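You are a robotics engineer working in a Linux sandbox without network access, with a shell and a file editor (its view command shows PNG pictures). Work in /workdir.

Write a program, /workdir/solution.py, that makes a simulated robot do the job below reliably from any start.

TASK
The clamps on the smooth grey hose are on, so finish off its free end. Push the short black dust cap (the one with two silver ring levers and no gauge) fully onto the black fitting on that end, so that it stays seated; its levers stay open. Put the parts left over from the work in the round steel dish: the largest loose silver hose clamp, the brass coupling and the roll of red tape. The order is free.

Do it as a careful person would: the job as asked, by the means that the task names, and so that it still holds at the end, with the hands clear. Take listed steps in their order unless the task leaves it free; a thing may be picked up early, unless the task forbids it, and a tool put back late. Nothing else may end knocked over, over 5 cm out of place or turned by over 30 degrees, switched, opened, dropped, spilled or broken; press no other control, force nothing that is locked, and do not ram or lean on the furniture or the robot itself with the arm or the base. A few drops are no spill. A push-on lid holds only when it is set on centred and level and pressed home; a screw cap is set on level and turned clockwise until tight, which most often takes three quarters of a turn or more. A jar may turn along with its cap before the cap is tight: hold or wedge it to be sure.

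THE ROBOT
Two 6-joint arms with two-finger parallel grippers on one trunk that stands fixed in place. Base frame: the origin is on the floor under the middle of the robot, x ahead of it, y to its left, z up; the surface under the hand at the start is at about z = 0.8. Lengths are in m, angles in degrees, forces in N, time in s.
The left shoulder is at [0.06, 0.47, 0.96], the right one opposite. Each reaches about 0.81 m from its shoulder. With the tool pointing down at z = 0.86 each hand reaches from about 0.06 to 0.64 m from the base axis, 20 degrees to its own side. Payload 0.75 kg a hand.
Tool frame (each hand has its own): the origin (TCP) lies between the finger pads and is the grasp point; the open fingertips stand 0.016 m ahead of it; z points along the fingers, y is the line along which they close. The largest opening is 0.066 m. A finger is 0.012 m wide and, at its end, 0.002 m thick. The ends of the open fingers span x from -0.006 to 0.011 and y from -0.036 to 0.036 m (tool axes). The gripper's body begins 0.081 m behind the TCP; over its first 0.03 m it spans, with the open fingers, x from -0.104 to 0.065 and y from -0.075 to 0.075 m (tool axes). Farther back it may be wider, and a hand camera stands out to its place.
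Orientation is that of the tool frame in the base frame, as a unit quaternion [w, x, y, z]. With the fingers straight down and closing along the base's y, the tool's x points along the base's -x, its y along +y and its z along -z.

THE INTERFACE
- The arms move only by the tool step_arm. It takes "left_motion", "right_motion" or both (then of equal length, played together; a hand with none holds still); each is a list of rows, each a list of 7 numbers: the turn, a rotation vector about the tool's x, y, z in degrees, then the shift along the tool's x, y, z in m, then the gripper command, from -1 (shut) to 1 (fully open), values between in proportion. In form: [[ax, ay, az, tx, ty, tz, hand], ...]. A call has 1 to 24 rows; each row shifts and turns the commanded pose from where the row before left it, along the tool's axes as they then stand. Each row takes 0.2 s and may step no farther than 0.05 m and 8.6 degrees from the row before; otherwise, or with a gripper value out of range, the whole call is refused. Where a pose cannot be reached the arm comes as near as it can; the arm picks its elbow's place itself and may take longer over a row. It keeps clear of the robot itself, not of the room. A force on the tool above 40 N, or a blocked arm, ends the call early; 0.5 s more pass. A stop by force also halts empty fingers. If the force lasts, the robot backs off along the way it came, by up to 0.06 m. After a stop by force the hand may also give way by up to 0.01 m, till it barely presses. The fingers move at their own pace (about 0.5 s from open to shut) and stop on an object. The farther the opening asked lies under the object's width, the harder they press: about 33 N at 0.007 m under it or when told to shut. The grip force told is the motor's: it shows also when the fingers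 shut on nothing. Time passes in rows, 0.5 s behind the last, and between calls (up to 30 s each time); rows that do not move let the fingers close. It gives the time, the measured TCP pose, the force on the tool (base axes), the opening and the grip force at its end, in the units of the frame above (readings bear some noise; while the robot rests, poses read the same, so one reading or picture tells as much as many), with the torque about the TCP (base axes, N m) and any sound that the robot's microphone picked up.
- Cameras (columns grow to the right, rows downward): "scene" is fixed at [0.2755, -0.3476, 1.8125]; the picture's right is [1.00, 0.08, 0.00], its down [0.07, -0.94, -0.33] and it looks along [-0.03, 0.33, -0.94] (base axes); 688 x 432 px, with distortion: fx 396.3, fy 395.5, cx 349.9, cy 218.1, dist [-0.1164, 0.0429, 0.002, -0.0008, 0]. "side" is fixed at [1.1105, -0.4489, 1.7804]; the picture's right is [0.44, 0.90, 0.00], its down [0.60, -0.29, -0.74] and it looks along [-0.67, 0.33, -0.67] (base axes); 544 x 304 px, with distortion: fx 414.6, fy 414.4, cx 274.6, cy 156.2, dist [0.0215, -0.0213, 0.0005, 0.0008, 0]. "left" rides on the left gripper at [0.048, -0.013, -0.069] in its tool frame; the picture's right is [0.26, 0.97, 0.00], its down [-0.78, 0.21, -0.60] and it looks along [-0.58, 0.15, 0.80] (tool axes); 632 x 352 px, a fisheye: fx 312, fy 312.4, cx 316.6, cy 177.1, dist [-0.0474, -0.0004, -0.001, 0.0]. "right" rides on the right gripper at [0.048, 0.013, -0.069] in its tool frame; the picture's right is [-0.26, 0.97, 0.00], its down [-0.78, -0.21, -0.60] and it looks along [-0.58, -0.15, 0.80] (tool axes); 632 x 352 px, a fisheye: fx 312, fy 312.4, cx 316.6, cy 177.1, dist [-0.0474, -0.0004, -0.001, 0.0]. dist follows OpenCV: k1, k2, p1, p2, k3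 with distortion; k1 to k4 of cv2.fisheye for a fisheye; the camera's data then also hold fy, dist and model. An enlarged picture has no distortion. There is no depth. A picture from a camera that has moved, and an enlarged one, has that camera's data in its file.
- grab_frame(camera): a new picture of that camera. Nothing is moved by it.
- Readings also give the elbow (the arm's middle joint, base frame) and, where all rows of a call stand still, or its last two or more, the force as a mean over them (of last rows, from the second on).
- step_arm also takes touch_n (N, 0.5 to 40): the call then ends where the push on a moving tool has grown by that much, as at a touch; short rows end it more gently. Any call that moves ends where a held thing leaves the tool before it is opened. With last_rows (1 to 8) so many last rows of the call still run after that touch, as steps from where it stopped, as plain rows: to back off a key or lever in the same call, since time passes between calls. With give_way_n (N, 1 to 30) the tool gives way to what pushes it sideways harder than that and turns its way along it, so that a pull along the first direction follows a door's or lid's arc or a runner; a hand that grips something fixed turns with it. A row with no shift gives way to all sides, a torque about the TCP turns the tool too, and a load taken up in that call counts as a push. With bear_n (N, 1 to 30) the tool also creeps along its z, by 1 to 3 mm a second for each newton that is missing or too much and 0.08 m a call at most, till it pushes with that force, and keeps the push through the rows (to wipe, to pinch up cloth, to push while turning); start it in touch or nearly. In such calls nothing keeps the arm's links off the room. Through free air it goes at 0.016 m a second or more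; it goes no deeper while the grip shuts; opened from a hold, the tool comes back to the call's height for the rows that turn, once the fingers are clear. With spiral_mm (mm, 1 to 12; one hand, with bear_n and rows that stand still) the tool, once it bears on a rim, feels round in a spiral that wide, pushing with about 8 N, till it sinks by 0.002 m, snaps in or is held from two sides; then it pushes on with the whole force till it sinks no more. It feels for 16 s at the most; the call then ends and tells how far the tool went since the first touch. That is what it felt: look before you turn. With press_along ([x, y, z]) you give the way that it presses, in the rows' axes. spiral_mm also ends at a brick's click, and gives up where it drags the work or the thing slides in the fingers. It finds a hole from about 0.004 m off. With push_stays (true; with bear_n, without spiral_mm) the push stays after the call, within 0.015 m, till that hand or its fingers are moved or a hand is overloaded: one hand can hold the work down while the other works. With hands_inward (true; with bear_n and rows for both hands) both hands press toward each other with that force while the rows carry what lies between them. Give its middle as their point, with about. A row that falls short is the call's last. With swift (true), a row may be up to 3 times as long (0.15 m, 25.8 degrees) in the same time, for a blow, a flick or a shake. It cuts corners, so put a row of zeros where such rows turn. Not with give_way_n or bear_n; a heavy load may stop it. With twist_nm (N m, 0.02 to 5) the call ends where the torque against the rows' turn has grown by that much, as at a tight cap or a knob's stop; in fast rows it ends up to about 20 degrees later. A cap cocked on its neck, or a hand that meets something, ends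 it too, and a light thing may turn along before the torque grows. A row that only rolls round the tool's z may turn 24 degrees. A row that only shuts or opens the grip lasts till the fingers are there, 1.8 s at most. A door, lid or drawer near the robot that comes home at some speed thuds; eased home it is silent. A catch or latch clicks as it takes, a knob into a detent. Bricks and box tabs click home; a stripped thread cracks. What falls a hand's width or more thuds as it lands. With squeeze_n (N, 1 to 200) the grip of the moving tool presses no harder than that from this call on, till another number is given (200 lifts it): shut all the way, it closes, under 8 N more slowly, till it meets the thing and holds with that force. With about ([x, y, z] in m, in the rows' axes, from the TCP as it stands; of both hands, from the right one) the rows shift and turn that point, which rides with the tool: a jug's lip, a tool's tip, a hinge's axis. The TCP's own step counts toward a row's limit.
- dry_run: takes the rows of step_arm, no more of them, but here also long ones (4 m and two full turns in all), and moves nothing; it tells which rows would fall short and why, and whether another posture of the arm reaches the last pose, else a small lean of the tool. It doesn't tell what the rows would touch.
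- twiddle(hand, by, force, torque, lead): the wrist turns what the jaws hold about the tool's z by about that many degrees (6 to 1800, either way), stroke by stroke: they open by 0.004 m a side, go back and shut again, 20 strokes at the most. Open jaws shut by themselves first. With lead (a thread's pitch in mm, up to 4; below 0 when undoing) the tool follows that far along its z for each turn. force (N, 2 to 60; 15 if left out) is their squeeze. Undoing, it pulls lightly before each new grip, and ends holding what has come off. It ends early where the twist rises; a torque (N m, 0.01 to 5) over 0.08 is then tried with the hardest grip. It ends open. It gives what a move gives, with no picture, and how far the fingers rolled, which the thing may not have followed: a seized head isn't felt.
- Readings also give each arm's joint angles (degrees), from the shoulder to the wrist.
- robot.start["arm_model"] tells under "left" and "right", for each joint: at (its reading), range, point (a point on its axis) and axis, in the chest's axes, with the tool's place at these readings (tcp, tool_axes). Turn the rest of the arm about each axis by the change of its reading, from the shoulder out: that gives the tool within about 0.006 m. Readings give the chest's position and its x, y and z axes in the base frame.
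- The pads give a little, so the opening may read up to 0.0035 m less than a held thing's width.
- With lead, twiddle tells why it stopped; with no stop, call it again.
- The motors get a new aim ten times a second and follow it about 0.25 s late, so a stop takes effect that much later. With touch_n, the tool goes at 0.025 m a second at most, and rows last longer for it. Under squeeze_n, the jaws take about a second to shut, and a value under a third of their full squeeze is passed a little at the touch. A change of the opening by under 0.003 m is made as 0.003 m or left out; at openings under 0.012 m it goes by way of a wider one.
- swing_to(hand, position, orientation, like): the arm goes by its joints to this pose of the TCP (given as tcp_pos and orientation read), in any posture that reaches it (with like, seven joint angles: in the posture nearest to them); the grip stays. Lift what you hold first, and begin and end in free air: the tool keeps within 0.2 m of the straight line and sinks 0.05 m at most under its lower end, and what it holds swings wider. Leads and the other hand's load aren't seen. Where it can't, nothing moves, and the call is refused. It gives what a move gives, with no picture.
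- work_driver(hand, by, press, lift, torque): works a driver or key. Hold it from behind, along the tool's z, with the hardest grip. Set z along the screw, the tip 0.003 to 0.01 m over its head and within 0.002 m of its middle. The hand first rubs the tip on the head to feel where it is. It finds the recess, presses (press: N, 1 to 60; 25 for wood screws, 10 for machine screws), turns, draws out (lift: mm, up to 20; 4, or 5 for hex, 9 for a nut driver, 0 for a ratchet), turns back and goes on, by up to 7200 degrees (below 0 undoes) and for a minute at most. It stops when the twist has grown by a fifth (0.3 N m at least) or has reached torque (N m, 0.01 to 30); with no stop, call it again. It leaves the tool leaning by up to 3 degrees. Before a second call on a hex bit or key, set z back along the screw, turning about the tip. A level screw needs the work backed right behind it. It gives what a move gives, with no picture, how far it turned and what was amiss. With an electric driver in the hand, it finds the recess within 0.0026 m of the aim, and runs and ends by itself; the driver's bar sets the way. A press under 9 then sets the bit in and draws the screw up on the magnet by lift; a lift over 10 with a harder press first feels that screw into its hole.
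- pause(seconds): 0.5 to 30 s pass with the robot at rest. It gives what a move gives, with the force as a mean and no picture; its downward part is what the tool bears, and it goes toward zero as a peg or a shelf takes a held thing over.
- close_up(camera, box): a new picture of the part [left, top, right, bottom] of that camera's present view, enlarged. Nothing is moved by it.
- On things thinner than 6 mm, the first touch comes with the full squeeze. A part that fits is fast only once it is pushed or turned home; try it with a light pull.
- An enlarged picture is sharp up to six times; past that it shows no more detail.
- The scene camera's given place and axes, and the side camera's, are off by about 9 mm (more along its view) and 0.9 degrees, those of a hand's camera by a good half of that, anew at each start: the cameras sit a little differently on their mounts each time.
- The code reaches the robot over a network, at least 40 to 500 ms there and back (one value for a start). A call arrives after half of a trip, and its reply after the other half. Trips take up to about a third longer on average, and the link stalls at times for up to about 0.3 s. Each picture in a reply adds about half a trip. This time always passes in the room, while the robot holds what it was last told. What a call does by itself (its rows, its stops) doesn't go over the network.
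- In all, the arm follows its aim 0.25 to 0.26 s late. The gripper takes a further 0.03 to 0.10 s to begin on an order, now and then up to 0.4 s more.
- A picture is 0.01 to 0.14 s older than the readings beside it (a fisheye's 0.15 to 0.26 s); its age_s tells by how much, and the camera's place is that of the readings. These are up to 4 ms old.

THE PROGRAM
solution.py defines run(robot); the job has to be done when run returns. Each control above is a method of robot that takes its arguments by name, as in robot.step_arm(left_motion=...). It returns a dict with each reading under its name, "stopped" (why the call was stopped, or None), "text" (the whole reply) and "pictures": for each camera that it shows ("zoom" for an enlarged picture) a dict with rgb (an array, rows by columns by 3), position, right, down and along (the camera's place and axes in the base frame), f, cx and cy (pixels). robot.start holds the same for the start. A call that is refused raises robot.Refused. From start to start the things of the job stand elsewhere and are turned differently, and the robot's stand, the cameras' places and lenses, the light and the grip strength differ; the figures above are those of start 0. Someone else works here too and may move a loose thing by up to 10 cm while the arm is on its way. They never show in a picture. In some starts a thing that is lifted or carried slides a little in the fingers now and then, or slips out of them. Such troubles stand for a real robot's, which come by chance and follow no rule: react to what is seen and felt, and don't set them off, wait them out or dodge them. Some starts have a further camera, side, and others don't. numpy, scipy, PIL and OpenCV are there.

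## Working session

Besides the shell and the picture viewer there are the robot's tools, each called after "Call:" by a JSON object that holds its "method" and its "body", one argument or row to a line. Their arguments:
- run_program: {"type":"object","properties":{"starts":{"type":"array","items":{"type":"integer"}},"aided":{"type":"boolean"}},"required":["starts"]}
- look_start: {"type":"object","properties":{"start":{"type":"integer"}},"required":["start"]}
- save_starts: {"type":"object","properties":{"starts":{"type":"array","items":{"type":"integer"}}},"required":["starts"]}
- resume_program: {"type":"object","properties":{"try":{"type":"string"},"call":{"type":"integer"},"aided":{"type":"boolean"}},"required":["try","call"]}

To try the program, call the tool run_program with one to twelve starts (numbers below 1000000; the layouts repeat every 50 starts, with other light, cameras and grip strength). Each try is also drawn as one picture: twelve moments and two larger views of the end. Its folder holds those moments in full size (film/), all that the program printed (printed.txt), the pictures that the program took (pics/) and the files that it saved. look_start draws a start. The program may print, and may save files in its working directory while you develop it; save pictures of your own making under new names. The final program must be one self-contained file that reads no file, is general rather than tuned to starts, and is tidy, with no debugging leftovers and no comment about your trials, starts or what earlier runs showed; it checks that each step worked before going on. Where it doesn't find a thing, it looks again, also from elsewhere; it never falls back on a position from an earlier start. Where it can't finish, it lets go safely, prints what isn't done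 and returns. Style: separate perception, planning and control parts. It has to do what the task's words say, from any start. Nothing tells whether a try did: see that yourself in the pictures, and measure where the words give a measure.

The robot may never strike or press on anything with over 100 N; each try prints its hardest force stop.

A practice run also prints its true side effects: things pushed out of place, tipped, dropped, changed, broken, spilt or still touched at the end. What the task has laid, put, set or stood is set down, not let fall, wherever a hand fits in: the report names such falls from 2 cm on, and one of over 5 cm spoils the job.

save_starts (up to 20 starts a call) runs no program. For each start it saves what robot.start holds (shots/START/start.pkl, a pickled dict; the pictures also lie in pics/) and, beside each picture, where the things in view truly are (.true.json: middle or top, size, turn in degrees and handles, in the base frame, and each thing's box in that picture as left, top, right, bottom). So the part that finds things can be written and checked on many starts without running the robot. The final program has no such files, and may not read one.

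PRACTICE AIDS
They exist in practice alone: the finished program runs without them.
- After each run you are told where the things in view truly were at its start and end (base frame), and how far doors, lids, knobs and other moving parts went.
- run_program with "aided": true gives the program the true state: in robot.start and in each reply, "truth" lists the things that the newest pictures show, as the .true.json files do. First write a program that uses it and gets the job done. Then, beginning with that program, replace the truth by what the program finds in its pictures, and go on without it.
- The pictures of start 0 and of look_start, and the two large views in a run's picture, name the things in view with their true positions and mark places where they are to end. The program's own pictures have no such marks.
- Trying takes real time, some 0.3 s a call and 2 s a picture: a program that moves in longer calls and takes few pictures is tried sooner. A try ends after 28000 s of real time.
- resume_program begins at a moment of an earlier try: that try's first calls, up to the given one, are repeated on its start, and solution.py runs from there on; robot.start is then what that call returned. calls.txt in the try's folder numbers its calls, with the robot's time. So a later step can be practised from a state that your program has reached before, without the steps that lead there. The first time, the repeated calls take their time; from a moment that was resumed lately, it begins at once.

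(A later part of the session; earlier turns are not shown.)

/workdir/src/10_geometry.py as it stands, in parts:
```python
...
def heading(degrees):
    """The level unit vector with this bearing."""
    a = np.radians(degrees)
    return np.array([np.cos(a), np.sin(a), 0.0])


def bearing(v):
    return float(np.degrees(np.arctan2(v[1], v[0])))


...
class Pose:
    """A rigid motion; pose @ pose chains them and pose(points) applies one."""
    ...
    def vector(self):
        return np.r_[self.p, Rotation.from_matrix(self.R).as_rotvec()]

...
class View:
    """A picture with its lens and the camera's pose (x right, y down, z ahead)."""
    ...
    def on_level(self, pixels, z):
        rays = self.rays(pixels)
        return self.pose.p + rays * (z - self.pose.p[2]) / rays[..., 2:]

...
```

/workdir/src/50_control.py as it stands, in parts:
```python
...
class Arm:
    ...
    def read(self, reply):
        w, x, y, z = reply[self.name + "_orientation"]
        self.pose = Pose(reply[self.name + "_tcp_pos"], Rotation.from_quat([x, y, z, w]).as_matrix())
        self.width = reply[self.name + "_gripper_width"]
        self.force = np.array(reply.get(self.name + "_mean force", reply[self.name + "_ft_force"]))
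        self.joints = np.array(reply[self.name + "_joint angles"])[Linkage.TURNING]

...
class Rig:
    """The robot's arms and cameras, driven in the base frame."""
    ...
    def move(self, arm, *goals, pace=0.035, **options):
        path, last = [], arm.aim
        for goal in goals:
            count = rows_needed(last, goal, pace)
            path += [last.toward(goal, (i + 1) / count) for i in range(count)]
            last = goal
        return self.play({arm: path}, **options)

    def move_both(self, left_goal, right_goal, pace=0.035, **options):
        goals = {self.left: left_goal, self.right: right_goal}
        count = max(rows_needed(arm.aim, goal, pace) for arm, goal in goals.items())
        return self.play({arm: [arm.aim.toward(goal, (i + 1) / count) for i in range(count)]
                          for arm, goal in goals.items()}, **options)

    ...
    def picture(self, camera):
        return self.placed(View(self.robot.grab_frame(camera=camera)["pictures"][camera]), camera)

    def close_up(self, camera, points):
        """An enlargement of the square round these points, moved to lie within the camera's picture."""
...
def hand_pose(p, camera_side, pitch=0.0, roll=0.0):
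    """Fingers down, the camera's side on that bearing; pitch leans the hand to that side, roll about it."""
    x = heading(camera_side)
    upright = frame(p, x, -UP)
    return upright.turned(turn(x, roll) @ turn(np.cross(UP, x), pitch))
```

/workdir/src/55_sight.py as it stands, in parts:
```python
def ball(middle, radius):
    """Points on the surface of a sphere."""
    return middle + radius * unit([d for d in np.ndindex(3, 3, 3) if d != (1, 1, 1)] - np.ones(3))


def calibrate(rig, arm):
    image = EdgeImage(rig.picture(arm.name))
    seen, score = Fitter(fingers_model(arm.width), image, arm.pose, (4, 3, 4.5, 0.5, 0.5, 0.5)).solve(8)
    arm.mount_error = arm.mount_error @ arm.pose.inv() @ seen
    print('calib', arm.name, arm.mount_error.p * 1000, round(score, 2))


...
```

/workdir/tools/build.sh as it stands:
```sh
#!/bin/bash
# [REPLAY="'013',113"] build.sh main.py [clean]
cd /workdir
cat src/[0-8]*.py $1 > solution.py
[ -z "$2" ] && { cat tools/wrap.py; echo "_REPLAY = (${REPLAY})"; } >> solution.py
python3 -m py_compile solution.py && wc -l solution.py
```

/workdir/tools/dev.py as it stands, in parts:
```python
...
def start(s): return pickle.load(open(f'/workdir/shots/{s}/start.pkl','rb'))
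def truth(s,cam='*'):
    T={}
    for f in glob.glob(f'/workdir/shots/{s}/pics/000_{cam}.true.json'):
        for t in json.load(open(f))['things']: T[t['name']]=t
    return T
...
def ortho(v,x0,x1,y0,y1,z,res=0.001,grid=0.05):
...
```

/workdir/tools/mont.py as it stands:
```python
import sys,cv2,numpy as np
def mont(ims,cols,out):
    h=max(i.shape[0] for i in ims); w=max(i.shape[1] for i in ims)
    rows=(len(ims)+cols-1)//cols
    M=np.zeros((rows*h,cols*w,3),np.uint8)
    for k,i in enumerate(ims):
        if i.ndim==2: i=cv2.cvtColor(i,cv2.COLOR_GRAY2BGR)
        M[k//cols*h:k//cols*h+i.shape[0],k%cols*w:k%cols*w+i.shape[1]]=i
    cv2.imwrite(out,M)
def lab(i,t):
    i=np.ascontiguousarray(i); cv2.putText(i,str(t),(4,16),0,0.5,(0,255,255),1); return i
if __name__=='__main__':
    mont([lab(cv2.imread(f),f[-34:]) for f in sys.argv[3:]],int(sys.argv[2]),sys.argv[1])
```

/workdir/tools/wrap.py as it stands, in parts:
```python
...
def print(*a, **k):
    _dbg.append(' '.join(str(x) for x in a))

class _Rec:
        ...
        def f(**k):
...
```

```bash
cd /workdir; grep -v '^  fit' runs/017_start7/dbg.txt | sed -n '/^face/,$p' | cut -c1-190
```

```text
face [61] l p [ 0.416 -0.093  0.916] off [ 3. -2. -3.] F [-8. 15.  5.] w 36.3 [ 55.  38.  84. -50. -13. -46.] wrist 0.487
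face [62] l p [ 0.434 -0.124  0.9  ] off [ 1. -1. -2.] F [-7. 15.  7.] w 36.3 [ 55.  46.  72. -69. -10. -27.] wrist 0.522
   gap [40.8  8.1  3.1] axis [-0.6 -3.5] score 0.54
in 28 [64] l p [ 0.444 -0.131  0.892] off [ 2. -0. -2.] F [-8. 14.  9.] w 36.3 [ 54.  50.  69. -61. -13. -36.] wrist 0.531
      [64] r p [ 0.477 -0.222  0.866] off [ 2. 12. 25.] F [ -0.  -6. -12.] w 22.6 [  24.   33.   80.   18.   69. -101.] wrist 0.499
   gap [26.9  3.   0.5] axis [-0.1 -0.3] score 0.52
in 21 [66] l p [ 0.449 -0.135  0.889] off [ 2. -0. -1.] F [-8. 13.  9.] w 36.3 [ 54.  51.  67. -62. -13. -34.] wrist 0.536
      [66] r p [ 0.477 -0.222  0.866] off [ 2. 12. 25.] F [  0.  -6. -12.] w 22.6 [  24.   33.   80.   18.   69. -101.] wrist 0.499
   gap [20.6  0.7 -0.2] axis [0.4 0. ] score 0.51
in 15 [68] l p [ 0.453 -0.141  0.888] off [ 1.  1. -2.] F [-9. 15.  8.] w 36.3 [ 54.  53.  64. -68. -13. -28.] wrist 0.543
      [68] r p [ 0.477 -0.222  0.866] off [ 2. 12. 25.] F [  0.  -6. -12.] w 22.6 [  24.   33.   80.   18.   69. -101.] wrist 0.499
   rel pitch 6.9 yaw -2.7 [-43.3  -2.    5.9]
   gap [13.9 -0.4  1.2] axis [0.5 0.5] score 0.49
in 10 [71] l p [ 0.455 -0.143  0.886] off [ 0. -1. -2.] F [-8. 15.  8.] w 36.3 [ 54.  54.  63. -69. -12. -27.] wrist 0.546
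      [71] r p [ 0.477 -0.222  0.866] off [ 2. 12. 25.] F [ -0.  -6. -12.] w 22.6 [  24.   33.   80.   18.   69. -101.] wrist 0.499
   gap [10.7 -1.3 -0.7] axis [0.3 0.4] score 0.46
in 6 [73] l p [ 0.456 -0.147  0.885] off [-1. -1. -2.] F [-8. 15.  9.] w 36.3 [ 54.  55.  61. -72. -12. -24.] wrist 0.550
      [73] r p [ 0.477 -0.222  0.866] off [ 2. 12. 25.] F [  0.  -6. -12.] w 22.6 [  24.   33.   80.   18.   69. -101.] wrist 0.499
   gap [ 6.7 -1.2 -0.6] axis [1.  0.4] score 0.41
in 3 [75] l p [ 0.457 -0.15   0.884] off [-1. -2. -2.] F [-7. 15.  9.] w 36.3 [ 54.  55.  60. -74. -12. -22.] wrist 0.553
      [75] r p [ 0.477 -0.222  0.866] off [ 2. 12. 25.] F [  0.  -6. -12.] w 22.6 [  24.   33.   80.   18.   69. -101.] wrist 0.499
   gap [ 3.4 -0.7 -0.2] axis [0.9 0.5] score 0.44
in -1 [77] l p [ 0.458 -0.155  0.882] off [-1. -1. -2.] F [-7. 14. 10.] w 36.3 [ 54.  57.  57. -79. -11. -17.] wrist 0.557
      [77] r p [ 0.477 -0.222  0.866] off [ 2. 12. 25.] F [  0.  -6. -12.] w 22.6 [  24.   33.   80.   18.   69. -101.] wrist 0.499
   gap [-2.3  0.2  0.2] axis [0.3 0.6] score 0.48
in -5 [79] l p [ 0.46  -0.157  0.88 ] off [-1. -1. -1.] F [-7. 14. 10.] w 36.3 [ 54.  57.  56. -80. -11. -15.] wrist 0.560
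      [79] r p [ 0.477 -0.222  0.866] off [ 2. 12. 25.] F [  0.  -6. -12.] w 22.6 [  24.   33.   80.   18.   69. -101.] wrist 0.498
   gap [-4.8  0.2 -1. ] axis [0.3 0.3] score 0.46
   rel pitch 6.7 yaw -2.8 [-43.2  -2.    5.8]
   gap [-4.7  0.2 -1.1] axis [0.1 0.1] score 0.46
in -11 [83] l p [ 0.462 -0.161  0.878] off [-1. -2. -1.] F [-7. 13. 11.] w 36.3 [ 55.  59.  53. -86. -11.  -9.] wrist 0.565
      [83] r p [ 0.477 -0.222  0.866] off [ 2. 12. 25.] F [  0.  -6. -12.] w 22.6 [  24.   33.   80.   18.   69. -101.] wrist 0.498
   gap [-9.9  0.1 -1. ] axis [-0.2 -2.3] score 0.41
in -16 [85] l p [ 0.464 -0.168  0.876] off [-1. -0. -1.] F [-7. 12. 11.] w 36.3 [ 55.  61.  50. -96. -11.   1.] wrist 0.572
      [85] r p [ 0.477 -0.222  0.866] off [ 2. 12. 25.] F [  1.  -6. -12.] w 22.6 [  24.   33.   80.   18.   69. -101.] wrist 0.498
   rel pitch 6.7 yaw -2.8 [-43.1  -2.    5.5]
   gap [-17.7   0.5  -0.6] axis [ 0.1 -2.7] score 0.35
in -21 [88] l p [ 0.466 -0.171  0.875] off [-2. -1. -1.] F [-7. 10. 11.] w 36.3 [  55.   62.   48. -100.  -11.    5.] wrist 0.575
      [88] r p [ 0.477 -0.222  0.866] off [ 2. 12. 25.] F [  0.  -6. -12.] w 22.6 [  24.   33.   80.   18.   69. -101.] wrist 0.498
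   gap [-21.1  -0.3  -0.3] axis [ 0.  -2.4] score 0.33
in -25 [90] l p [ 0.468 -0.174  0.875] off [-2. -1. -2.] F [-9. 11. 12.] w 36.3 [  55.   63.   46. -104.  -11.    9.] wrist 0.579
      [90] r p [ 0.478 -0.224  0.866] off [ 1. 14. 26.] F [  3.  -6. -12.] w 22.6 [  24.   33.   80.   18.   69. -101.] wrist 0.499
   rel pitch 6.5 yaw -2.8 [-43.1  -2.    5.6]
   gap [-23.   -0.9   0.6] axis [ 0.2 -2.1] score 0.30
{'left': array([ 0.15, -0.02,  0.5 ,  4.26,  0.35, -3.98]), 'right': array([ 1.08, -2.62, -0.57,  0.42, -0.36, -1.5 ])}
f=6 [96] r p [ 0.478 -0.224  0.866] off [-6. 21. 16.] F [ 8. -9. -5.] w 22.9 [  24.   33.   80.   17.   69. -101.] wrist 0.499
     [96] l p [ 0.467 -0.175  0.876] off [-4. -3.  6.] F [-7. 10.  9.] w 36.3 [  55.   63.   45. -104.  -11.    9.] wrist 0.579
      dq [-0.1 -0.1  0.  -0.1 -0.1  0. ] [ 0.   0.1 -0.2  0.1 -0.2 -0.2] [ 2.1 -1.5 -0.4  1.2 -0.  -1.5] [ 0.4 -0.5  0.4  3.8  0.2 -3.5]
   rel pitch 7.1 yaw -2.6 [-43.1  -1.8   5.3]
   gap [-22.9  -0.6   1.7] axis [ 0.3 -1.1] score 0.31
f=12 [99] r p [ 0.478 -0.225  0.867] off [-10.  31.  19.] F [ -7. -21. -10.] w 22.9 [  24.   33.   80.   17.   70. -101.] wrist 0.499
     [99] l p [ 0.467 -0.176  0.877] off [-7. -4.  1.] F [-4. 11. 10.] w 36.3 [  55.   63.   45. -102.  -11.    7.] wrist 0.579
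      dq [-0.1 -0.1 -0.1 -0.4  0.4  0.1] [ 0.1  0.2 -0.4  2.2 -0.1 -2.1] [ 3.1 -1.7 -0.5  2.  -0.3 -1.6] [ 0.6 -0.2  0.3  2.1  0.2 -2. ]
   rel pitch 7.6 yaw -2.6 [-43.1  -1.8   5.2]
   gap [-23.2  -0.5   1.4] axis [ 0.4 -0.1] score 0.31
f=18 [102] r p [ 0.477 -0.226  0.867] off [-15.  40.  22.] F [  3. -23. -11.] w 22.6 [  24.   33.   80.   17.   70. -100.] wrist 0.499
     [102] l p [ 0.466 -0.177  0.876] off [-9. -5. -4.] F [-8. 16. 15.] w 36.3 [  55.   63.   45. -100.  -11.    6.] wrist 0.579
      dq [ 0.  -0.1 -0.1 -0.7  0.6  0.3] [ 0.2  0.3 -0.4  3.8 -0.1 -3.7] [ 4.1 -1.9 -0.7  2.6 -0.1 -1.6] [ 0.8  0.3  0.2  3.  -0.1 -2.6]
   rel pitch 7.8 yaw -2.6 [-43.1  -1.7   4.7]
   gap [-22.3  -0.   -0.8] axis [0.9 2. ] score 0.34
f=23 [105] r p [ 0.476 -0.227  0.867] off [-19.  48.  25.] F [  2. -28. -13.] w 22.6 [  24.   33.   80.   17.   70. -100.] wrist 0.499
     [105] l p [ 0.466 -0.178  0.876] off [-12.  -6.  -8.] F [-7. 19. 17.] w 36.3 [ 55.  64.  45. -98. -11.   3.] wrist 0.580
      dq [ 0.  -0.1 -0.2 -0.8  1.   0.3] [ 0.2  0.5 -0.4  6.3 -0.1 -6. ] [ 4.9 -2.  -1.   3.1  0.  -1.6] [ 1.1  0.5  0.3  2.6  0.3 -2.5]
   rel pitch 8.0 yaw -2.5 [-43.4  -1.9   4.5]
   gap [-22.7   0.   -0.7] axis [1.2 2.4] score 0.35
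   [108] step_arm  ['heard: snap']
f=27 [108] r p [ 0.475 -0.228  0.867] off [-23.  54.  26.] F [ -1. -33. -15.] w 22.6 [  24.   33.   80.   16.   71. -100.] wrist 0.499
     [108] l p [ 0.465 -0.179  0.875] off [-14.  -7. -11.] F [-8. 20. 19.] w 36.3 [ 55.  64.  45. -97. -11.   2.] wrist 0.580
      dq [ 0.  -0.1 -0.3 -1.2  1.5  0.4] [ 0.3  0.8 -0.8  7.3  0.1 -6.9] [ 5.6 -2.3 -0.6  3.6 -0.3 -1.6] [ 1.1  0.8  0.1  1.9 -0.2 -1.8]
   rel pitch 8.0 yaw -2.5 [-43.2  -1.6   4.7]
   gap [-23.4  -0.1  -1.4] axis [1.2 2.5] score 0.34
   [111] step_arm stopped in row 6 (right hand): the force on the tool passed its limit at 40 N (the reading ['stops so far: 1, the hardest at 40 N', 'stopped in row 6 (right hand): the forc
f=31 [111] r p [ 0.474 -0.23   0.866] off [0. 0. 0.] F [  4. -35. -15.] w 22.6 [  24.   33.   80.   16.   71. -100.] wrist 0.499
     [111] l p [ 0.464 -0.181  0.874] off [0. 0. 0.] F [-1. 14. 12.] w 36.3 [ 56.  64.  44. -97. -11.   3.] wrist 0.580
      dq [ 0.  -0.1 -0.2 -1.5  1.9  0.7] [ 0.6  1.3 -1.2  7.5  0.3 -6.8] [-0. -0.  0.  0. -0. -0.] [-0.  0. -0. -0. -0.  0.]
   rel pitch 7.6 yaw -2.6 [-43.3  -1.7   5.2]
   gap [-23.5  -0.2  -1.9] axis [1.  2.1] score 0.35
f=15 [114] r p [ 0.474 -0.23   0.867] off [-13.  35.  19.] F [ 10. -17.  -9.] w 22.6 [  24.   33.   80.   16.   71. -100.] wrist 0.499
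     [114] l p [ 0.464 -0.182  0.874] off [-9. -5. -0.] F [1. 5. 1.] w 36.3 [ 55.  64.  44. -92. -11.  -2.] wrist 0.580
      dq [ 0.  -0.3 -0.1 -1.8  1.9  0.9] [  0.5   1.3  -1.1  12.1   0.3 -11.6] [ 3.6 -1.7 -0.7  2.4  0.2 -1.8] [ 0.7 -0.   0.1  0.1 -0.1  0.3]
   rel pitch 6.9 yaw -2.4 [-43.4  -1.7   5.5]
   gap [-23.2  -0.2  -1.8] axis [1.1 1.5] score 0.36
f=-4 [117] r p [ 0.474 -0.23   0.869] off [ 1.  5. 10.] F [ 7.  1. -4.] w 22.6 [  24.   33.   80.   15.   71. -100.] wrist 0.499
     [117] l p [ 0.464 -0.182  0.875] off [ 1. -1. 15.] F [ 2. -2. -0.] w 36.3 [ 56.  64.  45. -88. -10.  -7.] wrist 0.580
      dq [ 0.1 -0.5 -0.2 -2.1  1.9  0.8] [  0.6   1.3  -0.9  16.6   0.4 -16.3] [ 0.4 -1.1 -0.2  0.1 -0.2 -1.3] [ 0.  -1.1 -0.1  0.2  0.1  0.5]
   rel pitch 6.2 yaw -2.6 [-43.2  -1.9   6. ]
   gap [-23.1  -0.2  -1.9] axis [1.2 1.3] score 0.36
f=-8 [120] r p [ 0.475 -0.231  0.871] off [ 4. -2.  9.] F [ 7.  5. -2.] w 22.6 [  24.   33.   80.   16.   71. -100.] wrist 0.499
     [120] l p [ 0.465 -0.182  0.876] off [ 3. -0. 18.] F [ 5. -9. -6.] w 36.3 [ 55.  64.  45. -82. -10. -12.] wrist 0.580
      dq [ 0.  -0.7 -0.2 -2.   1.9  0.7] [  0.5   1.3  -0.7  22.    0.4 -21.9] [-0.2 -0.9 -0.2 -0.4 -0.1 -1.4] [-0.2 -1.4 -0.  -1.   0.1  1.4]
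   rel pitch 5.7 yaw -2.8 [-43.1  -2.1   6.3]
   gap [-22.8  -0.   -2. ] axis [1.3 1.4] score 0.35
f=-12 [123] r p [ 0.476 -0.232  0.873] off [ 7. -8.  6.] F [6. 9. 0.] w 22.6 [  24.   32.   80.   16.   71. -100.] wrist 0.499
     [123] l p [ 0.466 -0.182  0.878] off [ 5.  1. 20.] F [  4. -13.  -7.] w 36.6 [ 56.  64.  45. -76. -10. -19.] wrist 0.579
      dq [-0.2 -0.9 -0.2 -1.9  1.9  0.6] [  0.6   1.3  -0.4  28.2   0.4 -28.3] [-0.8 -0.9  0.1 -1.  -0.5 -1.5] [-0.4 -1.5 -0.1 -2.5 -0.   2.9]
   rel pitch 5.3 yaw -2.8 [-43.3  -1.9   6.6]
   gap [-22.9  -0.6  -0.4] axis [0.6 3.7] score 0.36
f=-16 [126] r p [ 0.477 -0.232  0.875] off [ 10. -15.   5.] F [ 4. 12. -1.] w 22.6 [  24.   32.   80.   16.   71. -100.] wrist 0.499
     [126] l p [ 0.467 -0.182  0.879] off [ 7.  2. 22.] F [ 2. -7. -3.] w 36.6 [ 56.  64.  45. -73. -10. -22.] wrist 0.579
      dq [-0.2 -1.1 -0.2 -1.9  1.8  0.6] [  0.6   1.3  -0.4  31.6   0.5 -31.9] [-1.7 -0.8 -0.  -1.3 -0.2 -1.5] [-0.5 -1.7  0.1  1.   0.1 -0.6]
   rel pitch 5.4 yaw -2.9 [-42.7  -2.3   6.7]
   gap [-23.   -0.7  -0.2] axis [0.4 4.1] score 0.36
f=-20 [129] r p [ 0.477 -0.232  0.875] off [ 13. -22.   5.] F [ 7. 18. -0.] w 22.6 [  24.   32.   80.   16.   71. -100.] wrist 0.499
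     [129] l p [ 0.467 -0.182  0.879] off [ 9.  3. 25.] F [  4. -15.  -9.] w 36.6 [ 56.  64.  46. -66. -10. -29.] wrist 0.578
      dq [-0.3 -1.2 -0.1 -1.8  1.7  0.6] [  0.7   1.3   0.1  38.2   0.6 -38.5] [-2.2 -0.8 -0.  -2.  -0.3 -1.4] [-0.7 -1.8 -0.3 -3.2 -0.   3.5]
   rel pitch 4.9 yaw -3.0 [-43.1  -2.4   7. ]
   gap [-23.2  -0.8  -0.8] axis [0.1 2.4] score 0.33
   [132] step_arm  ['heard: pop', 'stops so far: 1, the hardest at 40 N']
f=-25 [132] r p [ 0.491 -0.264  0.871] off [2. 2. 7.] F [12.  3. -1.] w 23.2 [  20.   32.   81.   14.   70. -101.] wrist 0.497
     [132] l p [ 0.476 -0.176  0.882] off [ 2. -1. 23.] F [  6. -16. -11.] w 36.6 [ 55.  64.  46. -59. -10. -36.] wrist 0.578
      dq [-3.7 -1.3  0.6 -3.9  1.1 -0.1] [  0.    1.    0.7  45.2   0.6 -45.6] [ 0.1 -0.6 -0.5 -0.2  0.2 -0.9] [-0.1 -1.8  0.  -1.7  0.1  2. ]
   rel pitch 8.5 yaw -3.9 [-43.7  -2.8   5.1]
   gap [12.2 -7.9 -6.7] axis [-5.   2.4] score 0.41
```

```bash
cd /workdir; cat > /tmp/a.py <<'E'
exec(open('/workdir/tools/dev.py').read())
P=[];S=0
for s in range(40):
    st=start(s); v=View(st['pictures']['scene']); T=truth(s)
    P.append(np.r_[v.pose.p,v.f[0],v.on_level(v.c,0.8)[:2]]); S+='side' in st['pictures']
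    if s<40: print(s,np.round(P[-1],2),(v.width,v.height),'side' in st['pictures'],np.round(st['left_tcp_pos'],2),np.round(st['right_tcp_pos'],2)) if s%4==0 else 0
P=np.array(P); print(P.min(0),P.max(0),S)
print(np.round(P[:,:3],2).tolist())
ims=[]
for s in (1,2,4,5,6,8,10,11,12,13):
    v=View(start(s)['pictures']['scene']); ims.append(lab(cv2.resize(ortho(v,0.15,0.85,-0.6,0.6,0.81,0.002,0),None,fx=1,fy=1),str(s)))
mont(ims[:9],3,'/workdir/v/a.png')
E
python3 /tmp/a.py; cat tools/kin.py
```

```text
0 [  0.28  -0.35   1.81 396.3    0.25   0.01] (688, 432) True [0.34 0.09 1.03] [ 0.36 -0.2   1.03]
4 [  0.02  -0.12   2.15 524.7    0.29  -0.01] (688, 432) True [0.34 0.11 1.03] [ 0.26 -0.12  1.09]
8 [  0.4   -0.36   2.14 509.2    0.26  -0.  ] (688, 432) True [0.28 0.09 1.06] [ 0.32 -0.16  1.03]
12 [  0.46  -0.04   1.84 501.8    0.41  -0.  ] (688, 432) True [0.34 0.11 1.03] [ 0.28 -0.09  1.09]
16 [  0.56   0.27   1.8  487.1    0.25  -0.03] (688, 432) True [0.26 0.12 1.09] [ 0.27 -0.11  1.06]
20 [  0.4   -0.31   1.81 359.     0.27  -0.04] (688, 432) True [0.33 0.12 1.03] [ 0.3  -0.19  1.13]
24 [ -0.04  -0.13   1.8  524.7    0.35  -0.01] (688, 432) True [0.34 0.08 1.03] [ 0.32 -0.16  1.03]
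28 [  0.06  -0.22   1.81 524.7    0.34   0.02] (688, 432) True [0.37 0.2  1.03] [ 0.33 -0.14  1.03]
32 [  0.42   0.15   1.82 523.8    0.28  -0.05] (688, 432) True [0.33 0.14 1.03] [ 0.32 -0.14  1.06]
36 [ -0.1   -0.32   2.12 524.7    0.36   0.02] (688, 432) True [0.34 0.09 1.03] [ 0.3  -0.19  1.08]
[ -0.1     -0.3851   1.768  359.       0.1768  -0.1034] [  0.7815   0.2653   2.2335 524.7      0.4092   0.0991] 40
[[0.28, -0.35, 1.81], [0.36, -0.09, 2.19], [0.05, -0.03, 2.19], [0.44, -0.01, 1.87], [0.02, -0.12, 2.15], [0.71, -0.04, 2.12], [0.63, 0.04, 1.77], [0.35, -0.01, 2.23], [0.4, -0.36, 2.14], [0.03, -0.39, 2.13], [0.53, -0.26, 2.17], [0.56, 0.06, 1.79], [0.46, -0.04, 1.84], [0.74, -0.09, 2.12], [-0.02, -0.01, 1.82], [0.6, -0.0, 1.8], [0.56, 0.27, 1.8], [0.57, 0.05, 1.81], [0.51, 0.22, 1.82], [0.46, 0.05, 1.86], [0.4, -0.31, 1.81], [0.55, -0.02, 2.17], [0.59, -0.13, 1.78], [0.68, 0.08, 1.8], [-0.04, -0.13, 1.8], [0.55, 0.16, 1.79], [0.55, 0.12, 1.83], [0.56, -0.06, 1.82], [0.06, -0.22, 1.81], [0.39, -0.08, 2.18], [0.51, -0.11, 1.82], [0.59, 0.12, 1.8], [0.42, 0.15, 1.82], [0.61, -0.05, 1.81], [0.78, -0.0, 2.12], [0.53, -0.12, 1.82], [-0.1, -0.32, 2.12], [0.58, 0.12, 1.84], [0.59, 0.19, 1.82], [0.04, -0.33, 2.15]]
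class Kin:
    def __init__(s,m):
        s.at=np.array(m['at']); s.pt=np.array(m['point'])+[0,0,0.96]; s.ax=np.array(m['axis']); s.t=Pose(np.array(m['tcp'])+[0,0,0.96],Rotation.from_matrix(np.array(m['tool_axes']).T).as_matrix()); s.ids=[0,1,3,4,5,6]
    def fk(s,q):
        T=Pose(); A=[];P=[]
        for i in s.ids:
            A.append(T.R@unit(s.ax[i])); P.append(T(s.pt[i]))
            R=turn(s.ax[i],q[i]-s.at[i]); T=T@Pose(s.pt[i]-R@s.pt[i],R)
        T=T@s.t
        J=np.array([np.r_[np.cross(a,T.p-p),a] for a,p in zip(A,P)]).T
        return T,J
    def ik(s,G,q):
        q=np.array(q,float)
        for _ in range(20):
            T,J=s.fk(q); e=np.r_[G.p-T.p,Rotation.from_matrix(G.R@T.R.T).as_rotvec()]
            q[s.ids]+=np.degrees(np.linalg.solve(J.T@J+1e-6*np.eye(6),J.T@e))
        return q
def rpose(r,h):
    w,x,y,z=r[h+'_orientation']; return Pose(r[h+'_tcp_pos'],Rotation.from_quat([x,y,z,w]).as_matrix())
def joint_trace(run,h,a=0,b=10**6,pr=True):
    L=pickle.load(open(run+'/log.pkl','rb')); K=Kin(L[0][2]['arm_model'][h]); aim=rpose(L[0][2],h); out=[]
    for i,(n,k,r) in enumerate(L):
        if 'clock' not in r: continue
        for row in k.get(h+'_motion',[]): aim=aim@Pose.from_vector(np.r_[row[3:6],np.radians(row[:3])])
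        P=rpose(r,h)
        if r['stopped'] or 'out of reach' in r['text']: aim=P
        if (h+'_motion') not in k or not a<=i<=b: continue
        q=K.ik(P,r[h+'_joint angles']); qa=K.ik(aim,q); T,J=K.fk(q); tau=J.T@np.r_[r[h+'_ft_force'],r[h+'_torque']]
        out.append((q[K.ids],(qa-q)[K.ids],-tau))
        if pr: print(i,len(k[h+'_motion']),' '.join('%7.2f'%x for x in q[K.ids]),'|',' '.join('%5.2f'%x for x in (qa-q)[K.ids]),'|',' '.join('%5.2f'%x for x in -tau))
    return np.array(out)
```

View /workdir/v/a.png

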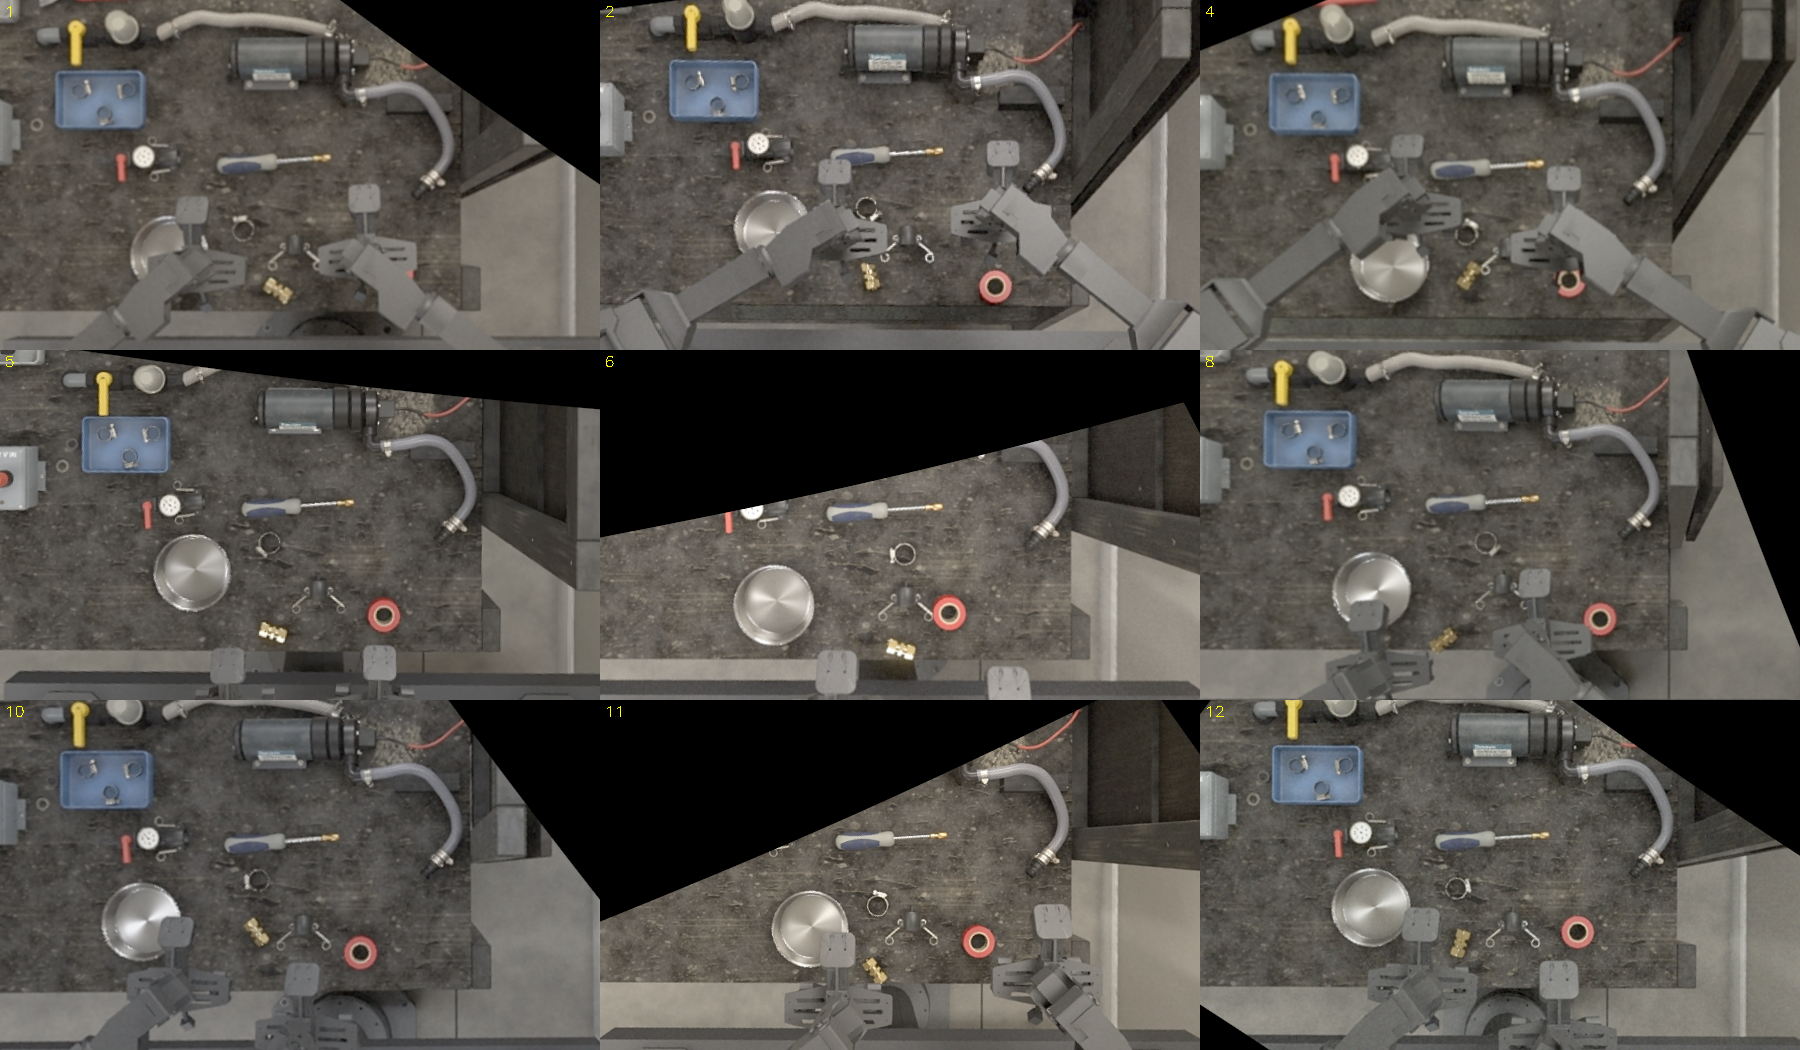

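```bash
cd /workdir; cat > exp/d1.py <<'E'
def run(robot):
    rig=Rig(robot); L,R=rig.left,rig.right
    calibrate(rig,L); calibrate(rig,R)
    park=lambda a: hand_pose([0.29,0.50*a.side,1.03],180)
    rig.move_both(park(L),park(R),pace=0.045)
    T={}
    for c in ('scene','side'):
        T.update({t['name']:t for t in robot.grab_frame(camera=c)['truth']})
    for y in (-0.21,0.23):
        rig.close_up('scene',[[x,y+d,0.81] for x in (0.22,0.62) for d in (-0.24,0.24)])
    def hover(a,p,h):
        r=heading(bearing(p-a.shoulder)); d=np.linalg.norm((p-a.shoulder)[:2])
        lean=np.degrees(np.arcsin(np.clip((d-0.56)/0.2,0,0.42)))
        return hand_pose(p,bearing(-r),lean)@Pose([0.4*h,0,-h])
    tags=[]
    for name,a in (('insulating tape',R),('dust cap',R),('cam adapter',R),('brass coupling',L),('wide hose clamp',L),('steel parts dish',L)):
        if name not in T: print('missing',name); continue
        p=np.array(T[name]['centre'])
        if a is L and name=='brass coupling': rig.move(R,park(R),pace=0.045)
        rig.move(a,hover(a,p,0.12),pace=0.045); rig.picture(a.name); tags.append((name,len(robot.log)-1))
        if name in ('dust cap','cam adapter'): continue
        if name!='steel parts dish':
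            rig.move(a,hover(a,p,0.05)); rig.close_up(a.name,ball(p,0.05)); tags.append((name+' zoom',len(robot.log)-1)); rig.move(a,hover(a,p,0.12))
    _pickle.dump((T,tags,{a.name:a.mount_error.vector() for a in (L,R)}),open('info.pkl','wb'))
E
tools/build.sh exp/d1.py
```

```text
804 solution.py
```

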